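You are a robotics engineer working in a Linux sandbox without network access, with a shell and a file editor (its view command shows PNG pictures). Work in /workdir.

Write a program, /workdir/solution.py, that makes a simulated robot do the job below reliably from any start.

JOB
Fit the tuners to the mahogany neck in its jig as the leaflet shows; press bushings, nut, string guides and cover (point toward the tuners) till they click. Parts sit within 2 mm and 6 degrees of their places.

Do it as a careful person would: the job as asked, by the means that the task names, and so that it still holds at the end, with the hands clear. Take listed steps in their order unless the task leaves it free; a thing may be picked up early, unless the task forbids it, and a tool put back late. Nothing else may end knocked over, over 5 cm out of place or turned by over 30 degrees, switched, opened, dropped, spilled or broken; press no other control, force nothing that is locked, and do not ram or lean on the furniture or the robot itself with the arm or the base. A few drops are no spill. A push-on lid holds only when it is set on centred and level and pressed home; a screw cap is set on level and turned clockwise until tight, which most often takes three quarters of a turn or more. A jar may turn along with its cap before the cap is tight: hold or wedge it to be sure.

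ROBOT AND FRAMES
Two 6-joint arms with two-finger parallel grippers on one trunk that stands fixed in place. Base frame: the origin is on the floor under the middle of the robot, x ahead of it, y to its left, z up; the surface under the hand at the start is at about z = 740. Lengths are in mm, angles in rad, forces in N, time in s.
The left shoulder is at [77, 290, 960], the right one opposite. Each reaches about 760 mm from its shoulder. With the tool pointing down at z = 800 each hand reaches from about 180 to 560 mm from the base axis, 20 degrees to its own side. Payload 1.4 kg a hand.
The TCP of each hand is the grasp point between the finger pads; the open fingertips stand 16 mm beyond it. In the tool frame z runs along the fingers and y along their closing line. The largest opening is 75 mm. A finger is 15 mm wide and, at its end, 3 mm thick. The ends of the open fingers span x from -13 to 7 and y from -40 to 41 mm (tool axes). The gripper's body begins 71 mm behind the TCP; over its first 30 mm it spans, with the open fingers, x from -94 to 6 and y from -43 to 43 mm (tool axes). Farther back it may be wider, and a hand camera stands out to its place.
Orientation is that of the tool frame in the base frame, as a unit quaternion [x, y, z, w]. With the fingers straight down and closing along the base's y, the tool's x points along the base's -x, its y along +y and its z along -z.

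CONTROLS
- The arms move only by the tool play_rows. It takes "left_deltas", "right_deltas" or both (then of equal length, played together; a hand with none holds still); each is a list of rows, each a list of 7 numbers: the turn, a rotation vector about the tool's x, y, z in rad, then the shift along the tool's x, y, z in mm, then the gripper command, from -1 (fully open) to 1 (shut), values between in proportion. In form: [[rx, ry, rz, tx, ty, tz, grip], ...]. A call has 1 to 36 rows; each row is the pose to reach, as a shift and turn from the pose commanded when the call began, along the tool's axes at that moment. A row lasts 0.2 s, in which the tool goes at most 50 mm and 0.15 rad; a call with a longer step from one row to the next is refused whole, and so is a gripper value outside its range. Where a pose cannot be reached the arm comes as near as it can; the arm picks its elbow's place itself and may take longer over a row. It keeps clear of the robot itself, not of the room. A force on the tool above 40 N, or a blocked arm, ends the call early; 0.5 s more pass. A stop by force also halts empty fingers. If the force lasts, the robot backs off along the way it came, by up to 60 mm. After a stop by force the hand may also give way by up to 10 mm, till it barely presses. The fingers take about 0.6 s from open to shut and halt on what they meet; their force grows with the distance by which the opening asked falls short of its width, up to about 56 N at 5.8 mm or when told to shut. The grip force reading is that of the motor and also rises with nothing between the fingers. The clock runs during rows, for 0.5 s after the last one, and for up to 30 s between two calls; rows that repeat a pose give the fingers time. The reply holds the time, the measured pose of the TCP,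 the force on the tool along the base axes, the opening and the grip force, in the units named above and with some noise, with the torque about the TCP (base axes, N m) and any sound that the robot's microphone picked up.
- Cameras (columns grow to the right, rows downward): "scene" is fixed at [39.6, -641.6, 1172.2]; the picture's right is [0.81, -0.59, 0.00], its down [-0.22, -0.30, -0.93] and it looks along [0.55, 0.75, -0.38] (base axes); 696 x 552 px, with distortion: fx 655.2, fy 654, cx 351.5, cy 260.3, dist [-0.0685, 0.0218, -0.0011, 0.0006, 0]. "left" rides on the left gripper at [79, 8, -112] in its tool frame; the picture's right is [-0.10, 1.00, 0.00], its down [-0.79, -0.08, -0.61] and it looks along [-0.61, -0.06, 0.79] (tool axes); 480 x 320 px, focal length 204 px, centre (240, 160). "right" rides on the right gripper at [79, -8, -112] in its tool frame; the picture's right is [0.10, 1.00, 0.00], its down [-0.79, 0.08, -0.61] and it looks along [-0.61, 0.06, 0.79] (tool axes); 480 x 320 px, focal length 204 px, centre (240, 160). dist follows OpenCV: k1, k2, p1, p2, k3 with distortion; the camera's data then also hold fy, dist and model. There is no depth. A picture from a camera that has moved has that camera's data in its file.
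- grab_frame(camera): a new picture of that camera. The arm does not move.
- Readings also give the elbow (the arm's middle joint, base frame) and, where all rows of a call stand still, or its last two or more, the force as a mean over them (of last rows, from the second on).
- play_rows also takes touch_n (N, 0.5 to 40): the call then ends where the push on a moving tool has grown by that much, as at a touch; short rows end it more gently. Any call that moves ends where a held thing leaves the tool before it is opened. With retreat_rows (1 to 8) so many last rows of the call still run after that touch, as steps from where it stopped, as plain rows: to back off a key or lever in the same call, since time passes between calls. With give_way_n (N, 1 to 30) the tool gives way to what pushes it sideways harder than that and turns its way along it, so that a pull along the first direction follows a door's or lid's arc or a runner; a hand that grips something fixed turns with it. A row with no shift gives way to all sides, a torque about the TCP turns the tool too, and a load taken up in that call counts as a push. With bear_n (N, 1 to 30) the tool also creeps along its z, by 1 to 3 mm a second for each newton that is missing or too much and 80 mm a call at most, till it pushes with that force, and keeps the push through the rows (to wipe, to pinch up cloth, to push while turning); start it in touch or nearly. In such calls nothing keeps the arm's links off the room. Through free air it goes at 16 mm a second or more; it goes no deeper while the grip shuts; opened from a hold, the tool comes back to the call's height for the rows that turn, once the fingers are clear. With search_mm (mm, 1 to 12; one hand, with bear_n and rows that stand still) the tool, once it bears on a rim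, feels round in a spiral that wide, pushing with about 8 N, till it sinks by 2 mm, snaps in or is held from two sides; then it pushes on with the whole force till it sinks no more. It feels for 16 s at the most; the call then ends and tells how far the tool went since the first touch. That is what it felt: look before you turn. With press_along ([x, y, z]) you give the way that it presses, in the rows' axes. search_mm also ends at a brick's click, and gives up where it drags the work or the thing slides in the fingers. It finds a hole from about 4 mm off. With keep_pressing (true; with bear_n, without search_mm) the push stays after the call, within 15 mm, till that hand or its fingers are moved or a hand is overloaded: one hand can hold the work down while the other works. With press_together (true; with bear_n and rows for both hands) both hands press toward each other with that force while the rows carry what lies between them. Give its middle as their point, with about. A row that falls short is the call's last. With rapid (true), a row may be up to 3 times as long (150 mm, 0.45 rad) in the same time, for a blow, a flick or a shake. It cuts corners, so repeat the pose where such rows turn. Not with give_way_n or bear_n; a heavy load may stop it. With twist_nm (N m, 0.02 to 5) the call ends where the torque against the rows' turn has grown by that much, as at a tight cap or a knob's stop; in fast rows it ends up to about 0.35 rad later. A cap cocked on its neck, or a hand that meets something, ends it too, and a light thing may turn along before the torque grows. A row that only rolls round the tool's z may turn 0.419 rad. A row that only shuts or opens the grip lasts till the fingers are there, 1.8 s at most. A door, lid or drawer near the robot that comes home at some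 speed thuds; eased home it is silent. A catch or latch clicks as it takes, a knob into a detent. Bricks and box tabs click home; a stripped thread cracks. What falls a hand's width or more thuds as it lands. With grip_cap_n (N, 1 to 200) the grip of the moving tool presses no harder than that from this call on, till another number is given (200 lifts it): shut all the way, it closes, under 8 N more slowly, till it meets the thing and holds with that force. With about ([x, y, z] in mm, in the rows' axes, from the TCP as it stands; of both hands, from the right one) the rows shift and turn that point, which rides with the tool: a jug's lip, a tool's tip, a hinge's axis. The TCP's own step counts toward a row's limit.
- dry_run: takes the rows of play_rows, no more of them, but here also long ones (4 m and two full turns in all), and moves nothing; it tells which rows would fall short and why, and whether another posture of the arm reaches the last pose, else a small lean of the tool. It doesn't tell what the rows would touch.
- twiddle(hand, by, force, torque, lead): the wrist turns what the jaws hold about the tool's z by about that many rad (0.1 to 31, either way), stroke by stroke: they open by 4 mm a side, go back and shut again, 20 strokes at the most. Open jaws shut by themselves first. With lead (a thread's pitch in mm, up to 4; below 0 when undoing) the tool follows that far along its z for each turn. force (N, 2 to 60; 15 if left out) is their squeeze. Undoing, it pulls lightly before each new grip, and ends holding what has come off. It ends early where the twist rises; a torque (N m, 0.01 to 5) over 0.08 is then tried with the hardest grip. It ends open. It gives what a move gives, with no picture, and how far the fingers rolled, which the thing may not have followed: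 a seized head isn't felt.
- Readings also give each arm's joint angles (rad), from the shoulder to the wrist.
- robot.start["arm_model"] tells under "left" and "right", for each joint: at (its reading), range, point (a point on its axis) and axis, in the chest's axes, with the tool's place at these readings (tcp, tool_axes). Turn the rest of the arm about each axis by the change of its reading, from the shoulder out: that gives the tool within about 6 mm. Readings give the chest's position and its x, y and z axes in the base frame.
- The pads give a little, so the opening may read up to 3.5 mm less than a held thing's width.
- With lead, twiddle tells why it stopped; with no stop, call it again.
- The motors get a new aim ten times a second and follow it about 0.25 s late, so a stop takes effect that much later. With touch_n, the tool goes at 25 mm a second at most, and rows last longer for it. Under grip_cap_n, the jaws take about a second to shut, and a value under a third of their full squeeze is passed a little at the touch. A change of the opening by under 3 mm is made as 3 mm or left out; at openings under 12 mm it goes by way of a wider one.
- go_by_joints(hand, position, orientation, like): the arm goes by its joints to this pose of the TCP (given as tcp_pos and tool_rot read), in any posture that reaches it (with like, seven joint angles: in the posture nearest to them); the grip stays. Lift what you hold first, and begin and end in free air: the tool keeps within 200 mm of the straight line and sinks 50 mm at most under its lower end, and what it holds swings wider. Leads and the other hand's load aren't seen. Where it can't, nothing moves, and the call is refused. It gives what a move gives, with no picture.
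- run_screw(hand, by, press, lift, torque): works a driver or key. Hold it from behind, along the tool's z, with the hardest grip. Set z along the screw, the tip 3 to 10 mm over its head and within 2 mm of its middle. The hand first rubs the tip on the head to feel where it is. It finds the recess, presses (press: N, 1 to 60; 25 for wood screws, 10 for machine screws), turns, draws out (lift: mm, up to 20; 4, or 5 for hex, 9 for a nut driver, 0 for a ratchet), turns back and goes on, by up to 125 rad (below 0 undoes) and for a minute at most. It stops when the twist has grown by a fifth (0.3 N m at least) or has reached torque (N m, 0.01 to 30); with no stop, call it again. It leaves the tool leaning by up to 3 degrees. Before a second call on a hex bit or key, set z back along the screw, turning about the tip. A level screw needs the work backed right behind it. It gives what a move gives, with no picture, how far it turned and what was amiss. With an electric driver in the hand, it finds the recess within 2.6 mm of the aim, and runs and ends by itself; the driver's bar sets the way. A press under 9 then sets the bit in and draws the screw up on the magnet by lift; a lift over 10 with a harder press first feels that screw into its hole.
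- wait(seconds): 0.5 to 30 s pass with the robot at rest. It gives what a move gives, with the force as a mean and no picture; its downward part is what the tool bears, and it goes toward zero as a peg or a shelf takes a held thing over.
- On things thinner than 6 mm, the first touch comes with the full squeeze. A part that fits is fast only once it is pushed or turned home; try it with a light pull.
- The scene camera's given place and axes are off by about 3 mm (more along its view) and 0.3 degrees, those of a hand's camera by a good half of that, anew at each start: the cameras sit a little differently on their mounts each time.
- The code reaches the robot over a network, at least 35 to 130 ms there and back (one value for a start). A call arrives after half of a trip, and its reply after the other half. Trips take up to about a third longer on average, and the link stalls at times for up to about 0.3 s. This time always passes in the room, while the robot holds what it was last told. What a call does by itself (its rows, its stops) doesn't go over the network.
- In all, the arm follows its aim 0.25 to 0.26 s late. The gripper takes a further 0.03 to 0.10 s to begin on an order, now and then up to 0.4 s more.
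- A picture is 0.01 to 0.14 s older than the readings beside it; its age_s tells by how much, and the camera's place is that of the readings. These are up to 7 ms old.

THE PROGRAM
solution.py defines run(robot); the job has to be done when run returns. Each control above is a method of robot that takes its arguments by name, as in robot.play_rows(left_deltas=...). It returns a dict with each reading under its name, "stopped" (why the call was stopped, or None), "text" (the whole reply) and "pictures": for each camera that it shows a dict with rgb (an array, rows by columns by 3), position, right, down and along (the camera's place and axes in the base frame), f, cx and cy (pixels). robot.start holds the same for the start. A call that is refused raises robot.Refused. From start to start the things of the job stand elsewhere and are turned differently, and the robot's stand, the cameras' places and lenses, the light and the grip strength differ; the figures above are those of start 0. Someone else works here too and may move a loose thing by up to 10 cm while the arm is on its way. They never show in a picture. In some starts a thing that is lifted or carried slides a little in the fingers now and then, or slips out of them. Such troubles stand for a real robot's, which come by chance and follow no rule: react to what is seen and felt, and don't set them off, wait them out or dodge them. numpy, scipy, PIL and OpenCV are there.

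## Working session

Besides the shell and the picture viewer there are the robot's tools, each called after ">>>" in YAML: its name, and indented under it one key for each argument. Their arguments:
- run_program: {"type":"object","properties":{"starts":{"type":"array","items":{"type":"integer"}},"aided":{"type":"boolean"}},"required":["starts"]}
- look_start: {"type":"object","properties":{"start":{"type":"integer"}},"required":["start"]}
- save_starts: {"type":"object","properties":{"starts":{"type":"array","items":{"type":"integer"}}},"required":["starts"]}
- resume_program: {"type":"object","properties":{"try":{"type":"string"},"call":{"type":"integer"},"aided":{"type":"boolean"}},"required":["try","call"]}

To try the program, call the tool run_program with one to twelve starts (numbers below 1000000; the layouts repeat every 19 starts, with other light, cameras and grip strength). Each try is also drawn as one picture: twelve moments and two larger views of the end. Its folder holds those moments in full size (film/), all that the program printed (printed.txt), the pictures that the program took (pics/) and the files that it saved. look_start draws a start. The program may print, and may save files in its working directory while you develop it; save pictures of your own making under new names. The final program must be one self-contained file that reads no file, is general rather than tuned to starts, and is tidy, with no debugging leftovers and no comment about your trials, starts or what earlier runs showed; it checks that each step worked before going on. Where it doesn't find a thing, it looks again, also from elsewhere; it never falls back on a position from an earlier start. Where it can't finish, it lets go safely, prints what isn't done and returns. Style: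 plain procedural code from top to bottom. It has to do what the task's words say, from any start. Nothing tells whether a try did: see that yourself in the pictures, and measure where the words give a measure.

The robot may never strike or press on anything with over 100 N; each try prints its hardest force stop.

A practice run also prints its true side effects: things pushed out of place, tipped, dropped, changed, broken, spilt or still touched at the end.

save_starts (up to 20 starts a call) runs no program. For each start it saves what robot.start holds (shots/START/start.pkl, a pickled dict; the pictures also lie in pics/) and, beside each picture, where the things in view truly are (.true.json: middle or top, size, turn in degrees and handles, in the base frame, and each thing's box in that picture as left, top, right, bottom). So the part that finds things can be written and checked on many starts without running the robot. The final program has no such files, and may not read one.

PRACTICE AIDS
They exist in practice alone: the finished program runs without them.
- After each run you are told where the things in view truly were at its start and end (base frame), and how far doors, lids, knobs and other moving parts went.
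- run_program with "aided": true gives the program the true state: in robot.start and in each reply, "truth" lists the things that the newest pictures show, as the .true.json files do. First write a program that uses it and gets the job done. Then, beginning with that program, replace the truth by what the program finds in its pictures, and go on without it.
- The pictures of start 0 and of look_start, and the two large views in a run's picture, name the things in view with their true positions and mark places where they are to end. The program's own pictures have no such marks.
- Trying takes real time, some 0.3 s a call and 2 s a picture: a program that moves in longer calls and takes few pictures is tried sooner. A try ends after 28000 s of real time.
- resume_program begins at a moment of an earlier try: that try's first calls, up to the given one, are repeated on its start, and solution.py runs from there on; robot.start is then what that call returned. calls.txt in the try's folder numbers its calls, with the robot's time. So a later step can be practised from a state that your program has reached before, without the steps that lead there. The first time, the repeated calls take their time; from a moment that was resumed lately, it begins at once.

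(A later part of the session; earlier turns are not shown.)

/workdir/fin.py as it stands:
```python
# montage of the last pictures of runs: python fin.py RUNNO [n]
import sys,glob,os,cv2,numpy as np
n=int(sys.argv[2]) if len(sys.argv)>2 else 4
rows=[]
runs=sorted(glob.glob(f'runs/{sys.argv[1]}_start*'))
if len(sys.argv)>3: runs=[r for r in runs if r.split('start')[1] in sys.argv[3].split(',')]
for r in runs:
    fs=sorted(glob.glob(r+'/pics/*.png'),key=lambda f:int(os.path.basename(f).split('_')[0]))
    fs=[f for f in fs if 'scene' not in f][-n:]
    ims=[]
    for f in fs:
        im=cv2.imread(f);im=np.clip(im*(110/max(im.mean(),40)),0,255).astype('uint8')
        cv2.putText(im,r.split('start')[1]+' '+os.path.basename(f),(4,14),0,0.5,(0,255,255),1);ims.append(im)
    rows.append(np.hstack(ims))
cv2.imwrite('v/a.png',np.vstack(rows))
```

View /workdir/v/a.png

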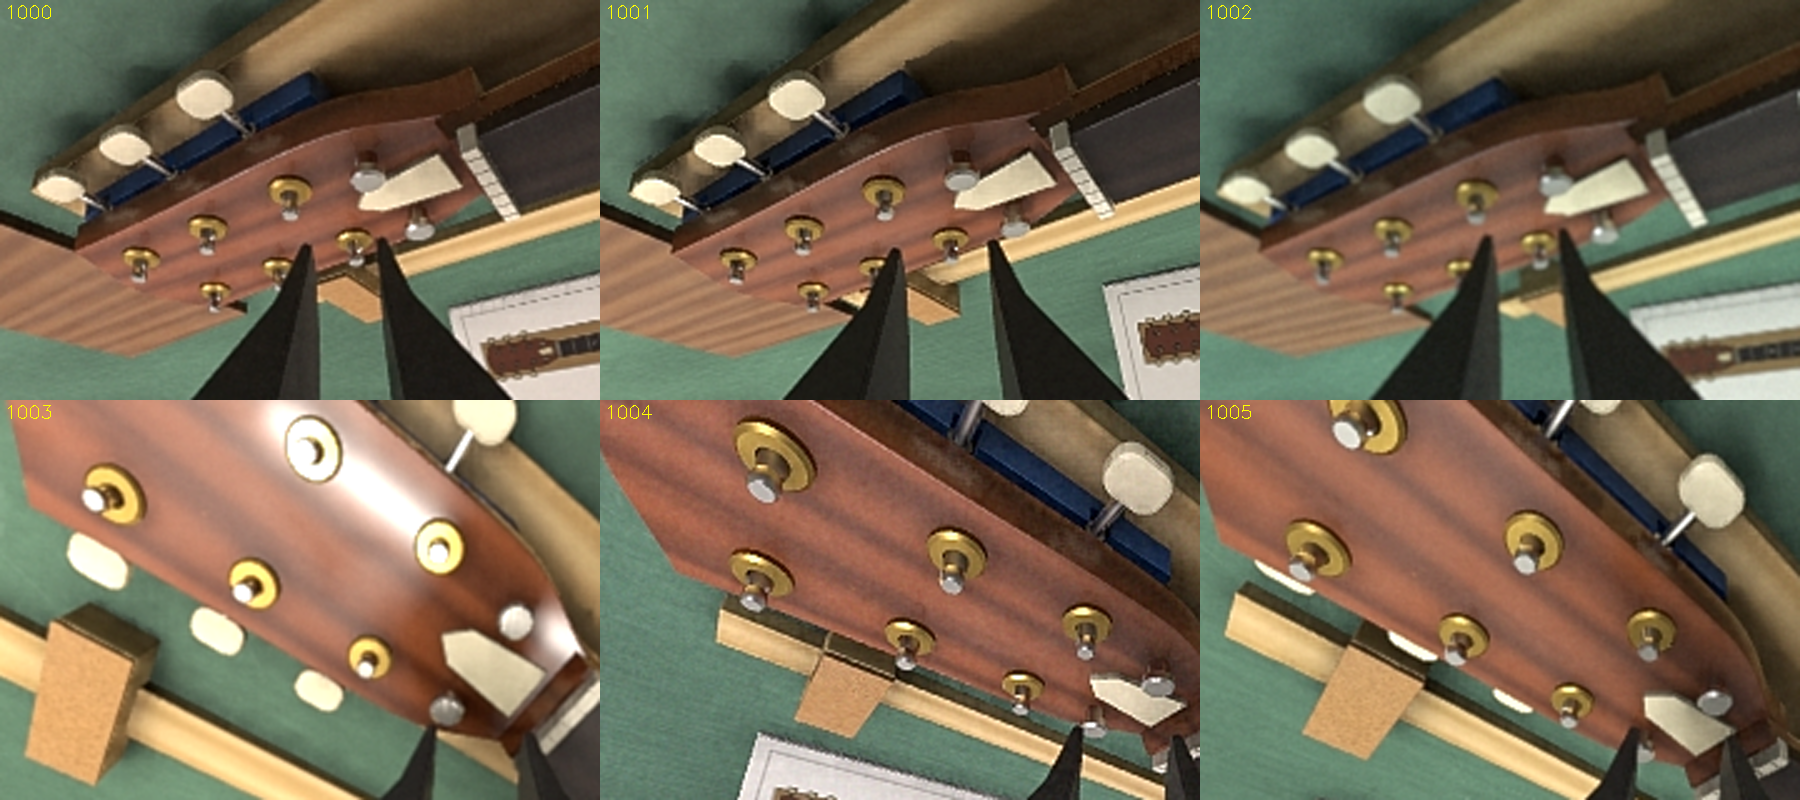

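```bash
cd /workdir && cp solution.py good_091.py && cp -r src src_bak_091
sed -n 1,590p solution.py
```

```text
"""Fits tuners, neck, bushings, nut, cover and string guides as the leaflet shows.

Lengths are in mm and angles in rad. Poses are 4 x 4 matrices in the bench frame: the origin lies
on the floor under the middle of the blue nest, y runs along the jig toward the heel, z is up.
"""
import cv2
import numpy as np
from scipy.spatial.transform import Rotation


class Record:
    """A bundle of named values."""

    def __init__(self, **values):
        vars(self).update(values)


S = Record()  # all that the program knows about the robot and the bench
HANDS = ("left", "right")
SIDE = {"left": 1.0, "right": -1.0}
X, Y, Z = np.eye(3)
DEG = np.pi / 180


class Setback(Exception):
    """A step did not work out and has to be tried afresh."""


class Defeat(Exception):
    """A step did not work out however often it was tried."""


# ---------------------------------------------------------------- geometry

def turn(vector):
    return Rotation.from_rotvec(vector).as_matrix()


def turn_of(matrix):
    return Rotation.from_matrix(matrix[..., :3, :3]).as_rotvec()


def pose(rotation=np.eye(3), position=(0, 0, 0)):
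    rotation, position = np.asarray(rotation, float), np.asarray(position, float)
    result = np.zeros(np.broadcast_shapes(rotation.shape[:-2], position.shape[:-1]) + (4, 4))
    result[..., :3, :3], result[..., :3, 3], result[..., 3, 3] = rotation, position, 1
    return result


def inverse(frame):
    return np.linalg.inv(frame)


def apply(frame, points):
    return points @ np.swapaxes(frame[..., :3, :3], -1, -2) + frame[..., None, :3, 3]


def shifted(frame, shift):
    return pose(frame[..., :3, :3], frame[..., :3, 3] + shift)


def twisted(frame, twist, centre=None):
    """The frame turned by twist[:3] about the centre and shifted by twist[3:]."""
    centre = frame[:3, 3] if centre is None else centre
    rotation = turn(twist[:3])
    return pose(rotation @ frame[:3, :3], rotation @ (frame[:3, 3] - centre) + centre + twist[3:])


def twist_between(start, end):
    return np.r_[turn_of(end[:3, :3] @ start[:3, :3].T), end[:3, 3] - start[:3, 3]]


def length(vectors):
    return np.sqrt(np.sum(np.square(vectors), axis=-1))


def unit(vectors):
    return vectors / (length(vectors)[..., None] + 1e-12)


def pointing_down(yaw=0.0, pitch=0.0, roll=0.0):
    """Tool orientation; a positive pitch swings the fingers away from the hand's camera."""
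    return turn(Z * yaw) @ turn(-Y * pitch) @ turn(X * roll) @ np.diag([-1.0, 1, -1])


# ---------------------------------------------------------------- arm model

JOINTS = [0, 1, 3, 4, 5, 6]
LOWER = np.array([-2.583, -1.536, 0.035, -1.536, 0.035, -2.059])
UPPER = np.array([3.019, 2.059, 3.054, 1.536, 3.107, 2.059])
WRIST = np.array([-43.0, 0, -167])
UPPER_ARM, FOREARM, WRIST_LINK, ELBOW_BEND = 264.0, 252.2, 73.5, 0.2402


def joint_angles(hand, tool):
    """Inverse kinematics for tool poses in the base frame; NaN where out of reach."""
    side, rotation = SIDE[hand], tool[..., :3, :3]
    wrist = tool[..., :3, 3] + rotation @ WRIST - [60, 300 * side, 960]
    azimuth = np.arctan2(wrist[..., 1], wrist[..., 0])
    out = np.stack([np.cos(azimuth), np.sin(azimuth), 0 * azimuth], -1)
    across = np.stack([-out[..., 1], out[..., 0], 0 * azimuth], -1)
    fingers = rotation[..., 2]
    dip = np.arctan2(np.sum(fingers * out, -1), fingers[..., 2]) % (2 * np.pi)
    swing = np.pi / 2 + side * np.arcsin(np.clip(np.sum(fingers * across, -1), -1, 1))
    axis = -np.cos(dip)[..., None] * out + np.sin(dip)[..., None] * Z
    roll = np.arctan2(np.sum(axis * rotation[..., 1], -1), -np.sum(axis * rotation[..., 0], -1))
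    radius = np.hypot(wrist[..., 0], wrist[..., 1]) - 20 - WRIST_LINK * np.sin(dip)
    height = wrist[..., 2] - WRIST_LINK * np.cos(dip)
    cosine = (radius**2 + height**2 - UPPER_ARM**2 - FOREARM**2) / (2 * UPPER_ARM * FOREARM)
    bend = np.arccos(np.where(abs(cosine) < 1, cosine, np.nan))
    lift = np.arctan2(radius, height) - np.arctan2(FOREARM * np.sin(bend), UPPER_ARM + FOREARM * np.cos(bend))
    elbow = bend + ELBOW_BEND
    return np.stack([-side * azimuth, lift, elbow, dip - lift - elbow, swing, -side * roll], -1)


def joint_axes(hand, angles):
    """The axis of each joint, a point on each axis, and the tool's pose, in the base frame."""
    model, frame = S.arm[hand].model, np.eye(4)
    axes, points = unit(np.array(model["axis"])[JOINTS]), np.array(model["point"])[JOINTS] + 960 * Z
    for k, rotation in enumerate(turn(axes * (angles - np.array(model["at"])[JOINTS])[:, None])):
        step = pose(rotation, points[k] - rotation @ points[k])
        axes[k], points[k] = frame[:3, :3] @ axes[k], frame[:3, :3] @ points[k] + frame[:3, 3]
        frame = frame @ step
    rest = pose(turn(turn_of(np.transpose(model["tool_axes"]))), model["tcp"] + 960 * Z)
    return axes, points, frame @ rest


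# The readings differ from the truth by joint offsets, sag, backlash, the camera's mount, the arm's
# foot and a remainder that changes with posture. A Kalman filter holds these for both arms, along
# with the errors in the poses of the bodies whose edges serve as landmarks.
REMAINDER = np.array([0.002] * 3 + [0.45] * 3)
ARM_MEAN = np.r_[np.zeros(6), [0.0007, 0.001, 0.009, 0.017], [-0.0026] + [-0.0007] * 5, np.zeros(6),
                 [0, -0.012, 0, 0, 0, 0], np.zeros(6)]
ARM_SPREAD = np.r_[[0.012] * 3 + [0.04] * 3, [0.001, 0.001, 0.006, 0.01], [0.001] * 6,
                   [0.004] * 3 + [2.0] * 3, [0.008] * 3 + [6.0] * 3, REMAINDER]
ARM_STATE = {"left": slice(0, 34), "right": slice(34, 68)}
BODY_STATE = {"strip": slice(68, 74), "board": slice(74, 80), "neck": slice(80, 86), "jig": slice(86, 92)}
FEET = np.array([[25, 26], [59, 60]])  # where the state holds each arm's shift along x and y
STATE_SIZE = 92


def error_modes(hand, reading, angles, slack):
    """How each of the arm's errors turns and shifts the tool, as twists about the read TCP."""
    axes, points, _ = joint_axes(hand, angles)
    rotation, centre = reading[:3, :3], reading[:3, 3]
    joints = np.c_[axes, np.cross(axes, centre - points)].T
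    wrist = centre + rotation @ WRIST
    places = np.array([(points[1] + points[2]) / 2, (points[2] + points[3]) / 2, (points[3] + wrist) / 2,
                       wrist + 20 * rotation[:, 2], centre + rotation @ [-35, 0, -90]])
    weights = -9.81e-3 * np.outer([1.2, 1.0, 0.45, 0.4, 0.7], Z)
    torques = [np.cross(places[k - 1:] - points[k], weights[k - 1:]).sum(0) @ axes[k] for k in range(1, 5)]
    foot = np.eye(6)
    foot[3:, :3] = np.cross(np.eye(3), centre - points[0]).T
    return np.c_[joints, joints[:, 1:5] * torques, joints * slack, np.kron(np.eye(2), rotation), foot, np.eye(6)]


def true_camera(hand, reading, angles, slack):
    """Where the hand's camera is in the bench frame when the arm reads like this."""
    twist = error_modes(hand, reading, angles, slack) @ S.state[ARM_STATE[hand]]
    return shifted(twisted(reading @ S.arm[hand].mount, twist, reading[:3, 3]), -S.origin)


def tool_pose(hand):
    arm = S.arm[hand]
    return true_camera(hand, arm.reading, arm.angles, arm.slack) @ arm.tool_in_camera


def reading_for(hand, tool):
    """What the arm has to read for its tool to be truly at this pose."""
    arm, reading = S.arm[hand], shifted(tool, S.origin)
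    for _ in range(3):
        angles = joint_angles(hand, reading)
        angles = np.where(np.isnan(angles), arm.angles, angles)
        slack = np.clip(arm.slack + (angles - arm.angles) / 0.003, -1, 1)
        reading = reading @ inverse(true_camera(hand, reading, angles, slack) @ arm.tool_in_camera) @ tool
    return reading


def loosen(hand, amount):
    """Forgets this share of the remainder in the arm's error."""
    part = slice(ARM_STATE[hand].stop - 6, ARM_STATE[hand].stop)
    keep = np.sqrt(max(1 - amount, 0))
    S.state[part] *= keep
    S.spread[part] *= keep
    S.spread[:, part] *= keep
    S.spread[part, part] += np.diag(amount * REMAINDER**2)


def call(control, **arguments):
    """Uses one of the robot's controls, and counts the parts that are heard to click in and to pop out."""
    reply = getattr(S.robot, control)(**arguments)
    heard = " ".join(line for line in reply["text"].splitlines() if "heard" in line)
    S.clicks += ("snap" in heard or "click" in heard) - ("pop" in heard)
    return reply


def take_readings(reply):
    for hand, arm in S.arm.items():
        angles = np.array(reply[hand + "_joint angles"])[JOINTS]
        change = angles - arm.angles
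        arm.slack = np.clip(arm.slack + np.where(abs(change) > 0.0015, change, 0) / 0.003, -1, 1)
        if abs(change).max() > 0.0015:
            loosen(hand, 1 - 0.93 * np.exp(-length(change) / 0.3))
        arm.angles = angles
        arm.reading = pose(Rotation.from_quat(reply[hand + "_tool_rot"]).as_matrix(), reply[hand + "_tcp_pos"])
        arm.width = reply[hand + "_grip_width"]
        arm.force = np.array(reply[hand + "_ft_force"])


def forget():
    """Starts the filter afresh."""
    S.state, S.body = np.r_[ARM_MEAN, ARM_MEAN, np.zeros(24)], {}
    S.spread = np.diag(np.r_[ARM_SPREAD, ARM_SPREAD, np.ones(24)] ** 2)


def begin(robot):
    S.robot, S.arm, S.active, S.origin = robot, {}, None, np.array([440.0, -70, 0])
    S.done, S.clicks, S.missed_at, S.searches, S.neck_searches, S.setbacks = 0, 0, None, 0, 0, 0
    S.shapes, S.neck_known = part_shapes(), False
    S.grips = part_grips()
    forget()
    for hand in HANDS:
        side = SIDE[hand]
        along, right = np.array([-0.609, -0.061 * side, 0.791]), np.array([-0.0998 * side, 0.995, 0])
        mount = pose(turn(turn_of(np.c_[right, np.cross(along, right), along])), [79, 8 * side, -112])
        S.arm[hand] = Record(model=robot.start["arm_model"][hand], mount=mount, tool_in_camera=inverse(mount),
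                             angles=np.array(robot.start[hand + "_joint angles"])[JOINTS], slack=np.zeros(6),
                             load=0.0, grip=-1.0, held=None, mat=None, gaps=np.zeros((6, 8)), refused=[])
    take_readings(robot.start)
    for hand in HANDS:
        relax(hand)


# ---------------------------------------------------------------- pictures

FOCAL, CENTRE, PICTURE = 204.0, np.array([239.5, 159.5]), (320, 480)

# One finger in the tool frame, with y counted from its inner face: the outline that the camera
# sees, and its cross sections as (z, least x, greatest x, thickness).
FINGER_OUTLINE = np.array([[5.95, 18.35, -37.6], [5.83, 7.42, -11.29], [5.59, 2.69, 16.1], [5.82, 0, 15.15],
                           [-4.89, 0, 15.77], [-18.24, 0, 0.51], [-32.94, 0, -23.04]])
FINGER_SECTIONS = np.array([[16, -5, 6, 2.8], [0, -17, 6, 5.5], [-11, -28, 6, 7.4], [-30, -50, 6, 15],
                            [-45, -80, 6, 21], [-60, -94, 6, 24], [-72, -94, 6, 24]])
GRIPPER_BODY = np.array([[135, 222], [200, 216], [280, 216], [345, 222], [385, 240], [385, 320], [95, 320], [95, 240]])
SHELF = np.array([174.0, 460, 842])  # the front left corner of a shelf on the trunk, in the base frame


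def project(camera, points):
    """Pixel positions and depths of points."""
    local = (points - camera[:3, 3]) @ camera[:3, :3]
    return local[..., :2] * (FOCAL / np.maximum(local[..., 2:], 1)) + CENTRE, local[..., 2]


def rays(camera, pixels):
    local = np.concatenate([(pixels - CENTRE) / FOCAL, np.ones_like(pixels[..., :1])], -1)
    return unit(local @ camera[:3, :3].T)


def on_level(camera, pixels, height):
    """Where the rays through these pixels meet a level plane."""
    direction = rays(camera, np.asarray(pixels, float))
    return camera[:3, 3] + direction * ((height - camera[2, 3]) / np.minimum(direction[..., 2:], -1e-3))


def sample(image, pixels, how=cv2.INTER_LINEAR):
    flat = pixels.reshape(-1, 2).astype(np.float32)
    grid = np.zeros((len(flat) // 2048 + 1, min(len(flat) + 1, 2048), 2), np.float32)
    grid.reshape(-1, 2)[:len(flat)] = flat
    values = cv2.remap(image, grid, None, how, borderMode=cv2.BORDER_REPLICATE)
    return values.reshape((-1,) + image.shape[2:])[:len(flat)].reshape(pixels.shape[:-1] + image.shape[2:])


def edge_geometry(camera, points, tangents):
    """Pixels of edge points, the edge's normals there, and the pixels per mm across the edge."""
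    pixels, depth = project(camera, points)
    offset = (pixels - CENTRE) / FOCAL
    local = tangents @ camera[:3, :3]
    along = unit(local[..., :2] - offset * local[..., 2:])
    normals = np.stack([-along[..., 1], along[..., 0]], -1)
    gain = np.concatenate([normals, -np.sum(normals * offset, -1, keepdims=True)], -1) @ camera[:3, :3].T
    return pixels, normals, gain * (FOCAL / np.maximum(depth, 1))[..., None], depth


def best_peaks(strength, merit, steps):
    """For each row, the place of the peak in strength that has most merit, and that merit."""
    peak = np.zeros(strength.shape, bool)
    peak[:, 1:-1] = (strength[:, 1:-1] >= strength[:, :-2]) & (strength[:, 1:-1] > strength[:, 2:])
    merit = np.where(peak, merit, 0)
    rows, index = np.arange(len(merit)), np.clip(merit.argmax(1), 1, len(steps) - 2)
    before, top, after = (strength[rows, index + k] for k in (-1, 0, 1))
    between = np.clip((before - after) / np.minimum(before - 2 * top + after, -1e-6), -1, 1)
    return steps[index] + between * (steps[1] - steps[0]) / 2, merit[rows, index]


def fill(image, pixels, value):
    if len(pixels):
        hull = cv2.convexHull(np.round(np.clip(pixels, -3e4, 3e4) * 16).astype(np.int32))
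        cv2.fillConvexPoly(image, hull, value, shift=4)


def silhouette(camera, points):
    """Pixels of a convex set of points, cut off where it passes behind the camera."""
    depth = project(camera, points)[1] - 15
    front, back = np.nonzero((depth[:, None] > 0) & (depth[None] <= 0))
    cuts = points[front] + (points[back] - points[front]) * (depth[front] / (depth[front] - depth[back]))[:, None]
    return project(camera, np.vstack([points[depth > 0], cuts]))[0]


def robot_mask(hand, camera):
    """Where the picture shows the gripper or the shelf on the robot's trunk."""
    arm, mask = S.arm[hand], np.zeros(PICTURE, np.uint8)
    fill(mask, silhouette(camera, SHELF * [(1, 1, 1), (1, -1, 1), (-1, -1, 1), (-1, 1, 1)] - S.origin), 1)
    corners = np.array([[[x, y, z] for x in (low, high) for y in (0, thick)] for z, low, high, thick in FINGER_SECTIONS])
    for side in (1, -1):
        pixels = project(inverse(arm.tool_in_camera), (corners + Y * arm.width / 2) * [1, side, 1])[0]
        for k in range(len(pixels) - 1):
            fill(mask, pixels[k:k + 2].reshape(-1, 2), 1)
    cv2.fillPoly(mask, [GRIPPER_BODY], 1)
    mask = cv2.dilate(mask, cv2.getStructuringElement(cv2.MORPH_ELLIPSE, (5, 5)))
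    mask[[0, -1]] = mask[:, [0, -1]] = 1
    return mask


def shelf_gap(spot, cameras):
    """By how much the lines of sight from these places to a spot clear the shelf."""
    share = np.minimum((SHELF[2] - spot[2]) / np.maximum(cameras[..., 2:] - spot[2], 1), 1)
    return (abs(spot + S.origin + share * (cameras - spot))[..., :2] - SHELF[:2]).max(-1)


def mat_tone(tone, before):
    """The green mat's tone in a picture: that of the pixels that look as it did before, or at first of the greenest."""
    tones = cv2.GaussianBlur(tone, (0, 0), 1.5)[::2, ::2].reshape(-1, 3)
    tones = tones[tones[:, 2] > 3.5]
    if before is None:
        before = np.median(tones[np.argsort(tones[:, 0] + tones[:, 1])[:3000]], 0)
    alike = length(tones[:, :2] - before[:2]) < 0.08
    return np.median(tones[alike], 0) if alike.sum() > 600 else before


def read_camera(arm, picture):
    """Brings the tool's reading up to date by the camera's, less what the two usually differ by in tool and base axes."""
    given = pose(turn(turn_of(np.c_[picture["right"], picture["down"], picture["along"]])), picture["position"])
    basis, gap = np.c_[arm.reading[:3, :3], np.eye(3)], twist_between(arm.reading @ arm.mount, given)
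    arm.gaps = 0.97 * arm.gaps + basis.T @ np.c_[basis, gap[:3], gap[3:]]
    usual = basis @ np.linalg.solve(arm.gaps[:, :6] + 0.2 * np.eye(6), arm.gaps[:, 6:])
    arm.reading = twisted(given, -usual.T.ravel()) @ inverse(arm.mount)


def snap(hand):
    """A picture from a hand's camera, with colours as log ratios against the green mat."""
    arm, picture = S.arm[hand], call("grab_frame", camera=hand)["pictures"][hand]
    read_camera(arm, picture)
    rgb = picture["rgb"].astype(np.float32)
    logs = np.log(rgb + 2)
    tone = np.dstack([logs[..., 0] - logs[..., 1], logs[..., 2] - logs[..., 1], logs[..., 1]])
    arm.mat = mat_tone(tone, arm.mat)
    camera = true_camera(hand, arm.reading, arm.angles, arm.slack)
    return Record(hand=hand, rgb=rgb, tone=tone - arm.mat, mat=arm.mat, mask=robot_mask(hand, camera), camera=camera,
                  matches=0, neck_matches=0)


def fit_fingers(hand, shots):
    """Finds the tool's pose in the camera's frame from the fingers' outline at several openings."""
    arm, steps = S.arm[hand], np.arange(-8, 8.1, 0.5)
    points, tangents = np.concatenate([
        [np.linspace(start, end, count + 2)[1:-1], np.tile(unit(end - start), (count, 1))]
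        for start, end, count in zip(FINGER_OUTLINE, FINGER_OUTLINE[1:], (8, 8, 1, 3, 7, 5))], 1)
    prior, twist = np.diag(1 / np.array([0.002] * 3 + [1.6] * 3) ** 2), np.zeros(6)
    for reach in (6, 4, 2.5, 1.5, 1.5):
        camera, normal, pull, count = twisted(arm.mount, twist), prior.copy(), -prior @ twist, 0
        for view, width in shots:
            for side in (1, -1):
                edge = (points + Y * width / 2) * [1, side, 1]
                pixels, normals, gain, _ = edge_geometry(camera, edge, tangents * [side, 1, side])
                profile = sample(view.rgb.mean(2), pixels[:, None] + normals[:, None] * steps[:, None], cv2.INTER_CUBIC)
                rise = np.roll(profile, -1, 1) - np.roll(profile, 1, 1)
                error, merit = best_peaks(rise, rise * (abs(steps) < reach), steps)
                weight = (merit > 10) / (max(reach / 5, 0.25) ** 2 + error**2)
                slopes = -np.c_[np.cross(edge - camera[:3, 3], gain), gain]
                normal += slopes.T * weight @ slopes
                pull += slopes.T @ (weight * error)
                count += np.sum((merit > 10) & (abs(error) < 0.5))
        twist += np.linalg.solve(normal, pull)
    if count < 25 * len(shots):
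        raise Setback(f"the {hand} fingers don't stand out in the picture")
    arm.tool_in_camera = inverse(twisted(arm.mount, twist))


# ---------------------------------------------------------------- the bench and its landmarks

TABLE, TABLE_FRONT = 740.0, -210.0
# Slabs as (body, centre x, centre y, half width, half length, top).
SLABS = {"jig": ("jig", 0, 239.2, 52, 316.3, 754), "nest": ("jig", 0, 0, 35.8, 62.1, 765),
         "cork": ("jig", 0, 518, 36, 26, 770), "strip": ("strip", 0, 0, 24, 260, 749),
         "board": ("board", 0, 0, 130, 75, 749)}
# Surfaces whose edges are landmarks: the colour channel that falls across the edge, the least and
# greatest tone (red, blue, brightness) just inside it, and whether only its far edges will do.
SURFACES = {"jig": (1, 0, 0, 0.25, -9, -0.1, 9, -0.03, 9, 0), "nest": (-1, 0, 1, -9, 0.35, -9, 9, 9, 9, 0),
            "cork": (1, 0, 0, 0.45, -9, -0.4, 9, 9, 9, 0), "strip": (1, 0, 0, 0.36, -9, -0.8, 9, 9, 0.45, 0),
            "board": (1, 0, 0, 0.36, -9, -0.8, 9, 9, 0.45, 0), "mahogany": (1, 0, 0, 0.6, -9, -1.1, 9, 9, 0.3, 0),
            "fret": (1, 0, 0, 0.15, -0.2, -0.3, 0.7, 0.4, 9, 0), "rosewood": (0, -1, 0, 0.2, -0.05, -1.7, 0.9, 0.6, -0.3, 1)}

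# The neck's frame has its origin under the headstock, midway between the middle post holes.
HEAD_TOP, FINGERBOARD_TOP, NECK_BALANCE, NECK_END = 14.0, 26.0, 255.0, 545.2
POSTS = [(x, y) for y in (-40, 0, 40) for x in (21, -21)]
GUIDE_HOLES = [(19, 70.2), (-19, 70.2)]
CAVITY = (4.0, 63, 85)  # half width, from, to
NUT_EDGE = 105.9
HEAD_SIDE = [(0, -72.2), (38.7, -61), (37.2, -20), (36.7, 20), (36.5, 50), (35, 62), (32.5, 73), (28.7, 83), (24, 93)]


def outline_marks(body, surface, corners, spacing, closed=True):
    """Landmarks along a level outline that has the surface on its left, seen from above."""
    corners, rows = np.array(corners, float), []
    for start, end in zip(corners, np.roll(corners, -1, 0) if closed else corners[1:]):
        count = max(round(length(end - start) / spacing), 1)
        for share in (np.arange(count) + 0.5) / count:
            rows.append(np.r_[start + share * (end - start), unit(end - start), SURFACES[surface],
                              list(BODY_STATE).index(body)])
    return np.array(rows)


def rectangle(x, y, wide, long, height):
    return [[x + i * wide, y + j * long, height] for i, j in ((-1, -1), (1, -1), (1, 1), (-1, 1))]


def circle(x, y, radius, height, count):
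    angles, reach = np.arange(count) * 2 * np.pi / count, radius / np.cos(np.pi / count)
    return np.c_[x + reach * np.cos(angles), y + reach * np.sin(angles), np.full(count, height)]


def bench_marks():
    return np.vstack([outline_marks(body, name, rectangle(*slab), 4 if name == "nest" else 6)
                      for name, (body, *slab) in SLABS.items()])


def neck_half_width(y):
    return 21.5 + (y - NUT_EDGE) * 6 / (NECK_END - NUT_EDGE)


def neck_marks():
    side = [(x, y, HEAD_TOP) for x, y in HEAD_SIDE]
    holes = [circle(x, y, 4.8, HEAD_TOP, 12) for x, y in POSTS] + [circle(x, y, 2.25, HEAD_TOP, 8) for x, y in GUIDE_HOLES]
    holes.append(rectangle(0, (CAVITY[1] + CAVITY[2]) / 2, CAVITY[0], (CAVITY[2] - CAVITY[1]) / 2, HEAD_TOP))
    frets = NUT_EDGE + 610 * (1 - 2 ** (-np.arange(22) / 12))
    marks = [outline_marks("neck", "mahogany", [(-x, y, z) for x, y, z in side[:0:-1]] + side, 5, False)]
    marks += [outline_marks("neck", "mahogany", hole[::-1], 3) for hole in holes]
    marks += [outline_marks("neck", "fret", [(-15 * k, y - 1.3 * k, FINGERBOARD_TOP + 0.6), (15 * k, y - 1.3 * k, FINGERBOARD_TOP + 0.6)], 8, False)
              for y in frets[1:] for k in (1, -1)]
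    marks += [outline_marks("neck", "fret", circle(0, frets[n - 1:n + 1].mean(), 3.5, FINGERBOARD_TOP, 8), 9) for n in (3, 5, 7, 9, 15, 17, 19)]
    marks.append(outline_marks("neck", "rosewood", [(k * neck_half_width(y), y, FINGERBOARD_TOP) for k, y in (
        (1, NUT_EDGE), (1, NECK_END), (-1, NECK_END), (-1, NUT_EDGE))], 7, False))
    return np.vstack(marks)


def expect_body(name, frame, spread, pivot=(0, 0, 0)):
    """Starts over with a body that is thought to lie about here."""
    part = BODY_STATE[name]
    S.body[name], S.state[part], S.spread[part], S.spread[:, part] = frame, 0, 0, 0
    disturb(name, spread, pivot)


def disturb(name, spread, pivot=(0, 0, 0), riders=()):
    """Allows that a body, with those that ride on it, may have been turned about a point of it, and shifted, by so much."""
    modes, centre = np.zeros((STATE_SIZE, 6)), (S.body[name] @ np.r_[pivot, 1])[:3]
    for each in (name, *riders):
        modes[BODY_STATE[each]] = np.eye(6)
        modes[BODY_STATE[each]][3:, :3] = np.cross(centre - S.body[each][:3, 3], np.eye(3)).T
    S.spread += modes * np.square(spread) @ modes.T


def match_marks(view, camera, points, tangents, marks, reach):
    """Seeks each landmark across its edge; gives its error in pixels and whether it was found."""
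    pixels, normals, _, _ = edge_geometry(camera, points, tangents)
    steps = np.arange(-np.ceil(reach.max()) - 3, np.ceil(reach.max()) + 3.1, 0.5)
    line = pixels[:, None] + normals[:, None] * steps[:, None]
    channel = np.sum(sample(view.rgb, line) * marks[:, None, 6:9], -1)
    tone = np.roll(sample(view.tone, line), 3, 1)
    fall = np.roll(channel, 2, 1) - np.roll(channel, -2, 1)
    good = np.all((tone > marks[:, None, 9:12]) & (tone < marks[:, None, 12:15]), -1) & (fall > 10)
    inner, outer = np.roll(channel, 3, 1), np.roll(channel, -4, 1)
    good &= (inner - outer > 0.2 * np.maximum(abs(inner), abs(outer))) & (abs(steps) <= reach[:, None])
    good &= sample(view.mask, line, cv2.INTER_NEAREST) == 0
    error, merit = best_peaks(fall, good * fall * np.exp(-(steps / reach[:, None]) ** 2), steps)
    return error, merit > 0


def locate(view, widest):
    """Corrects the camera's pose and the filter by the landmarks in a picture.

    The landmarks that are surest come first; as they pin the pose down, the others come in reach.
    """
    arm, names = S.arm[view.hand], list(BODY_STATE)
    modes = np.zeros((30, STATE_SIZE))
    modes[:6, ARM_STATE[view.hand]] = error_modes(view.hand, arm.reading, arm.angles, arm.slack)
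    modes[6:, 68:] = np.eye(24)
    prior = inverse(modes @ S.spread @ modes.T + 1e-12 * np.eye(30))
    start = true_camera(view.hand, arm.reading, arm.angles, arm.slack)
    hub = (start @ inverse(arm.mount))[:3, 3]
    twists, normal, marks = np.zeros(30), prior, S.marks
    owner = marks[:, 16].astype(int)
    for stage in range(8):
        camera = twisted(start, twists[:6], hub)
        frames = np.array([twisted(S.body[name], twists[6 + 6 * k:12 + 6 * k]) for k, name in enumerate(names)])[owner]
        points = np.einsum("nij,nj->ni", frames[:, :3, :3], marks[:, :3]) + frames[:, :3, 3]
        tangents = np.einsum("nij,nj->ni", frames[:, :3, :3], marks[:, 3:6])
        pixels, _, gain, depth = edge_geometry(camera, points, tangents)
        slopes = np.zeros((len(marks), 30))
        slopes[:, :6] = -np.c_[np.cross(points - hub, gain), gain]
        for k in range(4):
            slopes[:, 6 + 6 * k:12 + 6 * k] = np.c_[np.cross(points - frames[:, :3, 3], gain), gain] * (owner == k)[:, None]
        doubt = np.sqrt(np.sum(slopes @ inverse(normal) * slopes, 1))
        seen = (depth > 30) & (depth < 480) & np.all((pixels > 3) & (pixels < (476, 316)), 1) & (doubt < widest)
        outward = np.cross(tangents, Z)
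        seen &= (np.sum(gain * outward, 1) > 0.25) & (sample(view.mask, pixels, cv2.INTER_NEAREST) == 0)
        seen &= (marks[:, 15] == 0) | (np.sum(outward * (points - camera[:3, 3]), 1) > 0)
        if seen.sum() < 8:
            return view
        reach = np.maximum(3 * doubt[seen], max(5 - stage / 2, 2))
        error, found = match_marks(view, camera, points[seen], tangents[seen], marks[seen], reach)
        slopes, error, scale = slopes[seen][found], error[found], np.maximum(reach[found] / 6, 0.3)
        step = np.zeros(30)
        for _ in range(4):
            weight = (0.02 if stage < 4 else 0.15) / (scale**2 + (error - slopes @ step) ** 2)
            normal = prior + slopes.T * weight @ slopes
            step = np.linalg.solve(normal, slopes.T @ (weight * error) - prior @ twists)
        twists += step
        if stage >= 4 and reach.max() < 4 and abs(slopes @ step).max(initial=0) < 0.3:
            break
    matched = owner[seen][found][abs(error - slopes @ step) < 0.7]
    view.matches, view.neck_matches = len(matched), np.sum(matched == names.index("neck"))
    if view.matches < 25:
        return view
    spreading = S.spread @ modes.T @ prior
    S.state += spreading @ twists
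    S.spread -= spreading @ (inverse(prior) - inverse(normal)) @ spreading.T
    S.spread = (S.spread + S.spread.T) / 2
    for name in names:
        S.body[name], S.state[BODY_STATE[name]] = twisted(S.body[name], S.state[BODY_STATE[name]]), 0
    view.camera = true_camera(view.hand, arm.reading, arm.angles, arm.slack)
    return view


def look(hand, widest=9.0):
    """Takes a picture and places it by the landmarks whose doubt is less than so many pixels."""
    return locate(snap(hand), widest)


def nest_in(view):
    """The middle of the blue nest in the bench frame as this view has it, or None."""
    blue = ((view.tone[..., 1] > 0.35) & (view.tone[..., 2] > -1.1) & (view.tone[..., 0] < 0.05)).astype(np.uint8)
    count, labels, stats, _ = cv2.connectedComponentsWithStats(cv2.morphologyEx(blue, cv2.MORPH_OPEN, np.ones((3, 3))))
    if count < 2 or stats[1:, 4].max() < 150:
        return None
    points = on_level(view.camera, np.argwhere(labels == 1 + stats[1:, 4].argmax())[:, ::-1], 762)
    return np.percentile(points, [2, 98], axis=0).mean(0) * [1, 1, 0]


def anchor(view):
    """Ties this arm's errors to the nest, which the view has to show whole."""
    arm, middle = S.arm[view.hand], nest_in(view)
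    if middle is None:
        raise Setback("the nest isn't in view")
    modes = np.zeros((6, STATE_SIZE))
    modes[:, ARM_STATE[view.hand]] = error_modes(view.hand, arm.reading, arm.angles, arm.slack)
    lever = middle + 762 * Z - (view.camera @ inverse(arm.mount))[:3, 3]
    sight = middle + 762 * Z - view.camera[:3, 3]
    slopes = (np.eye(3) - np.outer(sight / sight[2], Z))[:2] @ np.c_[np.cross(np.eye(3), lever).T, np.eye(3)] @ modes
    gain = S.spread @ slopes.T @ inverse(slopes @ S.spread @ slopes.T + 9 * np.eye(2))
    S.state -= gain @ middle[:2]
    S.spread -= gain @ slopes @ S.spread
    return locate(view, 9.0)


def centre_origin():
    """Moves the bench's place in the base frame by what the errors of both arms' feet have in common."""
    common = S.state[FEET].mean(0)
    S.origin, S.state[FEET] = S.origin - np.r_[common, 0], S.state[FEET] - common


def expect_bench():
    """What is known of the bench before the first look: its layout, but not quite its place."""
    S.marks = bench_marks()
    expect_body("strip", pose(position=(-129.5, 187.5, 0)), [1e-5, 1e-5, 0.02, 7, 7, 0.01])
    expect_body("board", pose(position=(0, -187, 0)), [1e-5, 1e-5, 0.05, 8, 8, 0.01])
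    expect_body("neck", pose(position=(132, 0, 0)), [1e-5] * 6)
    expect_body("jig", np.eye(4), [1e-5] * 6)
    for both in FEET.T:
        S.spread[np.ix_(both, both)] += 20.0**2
```

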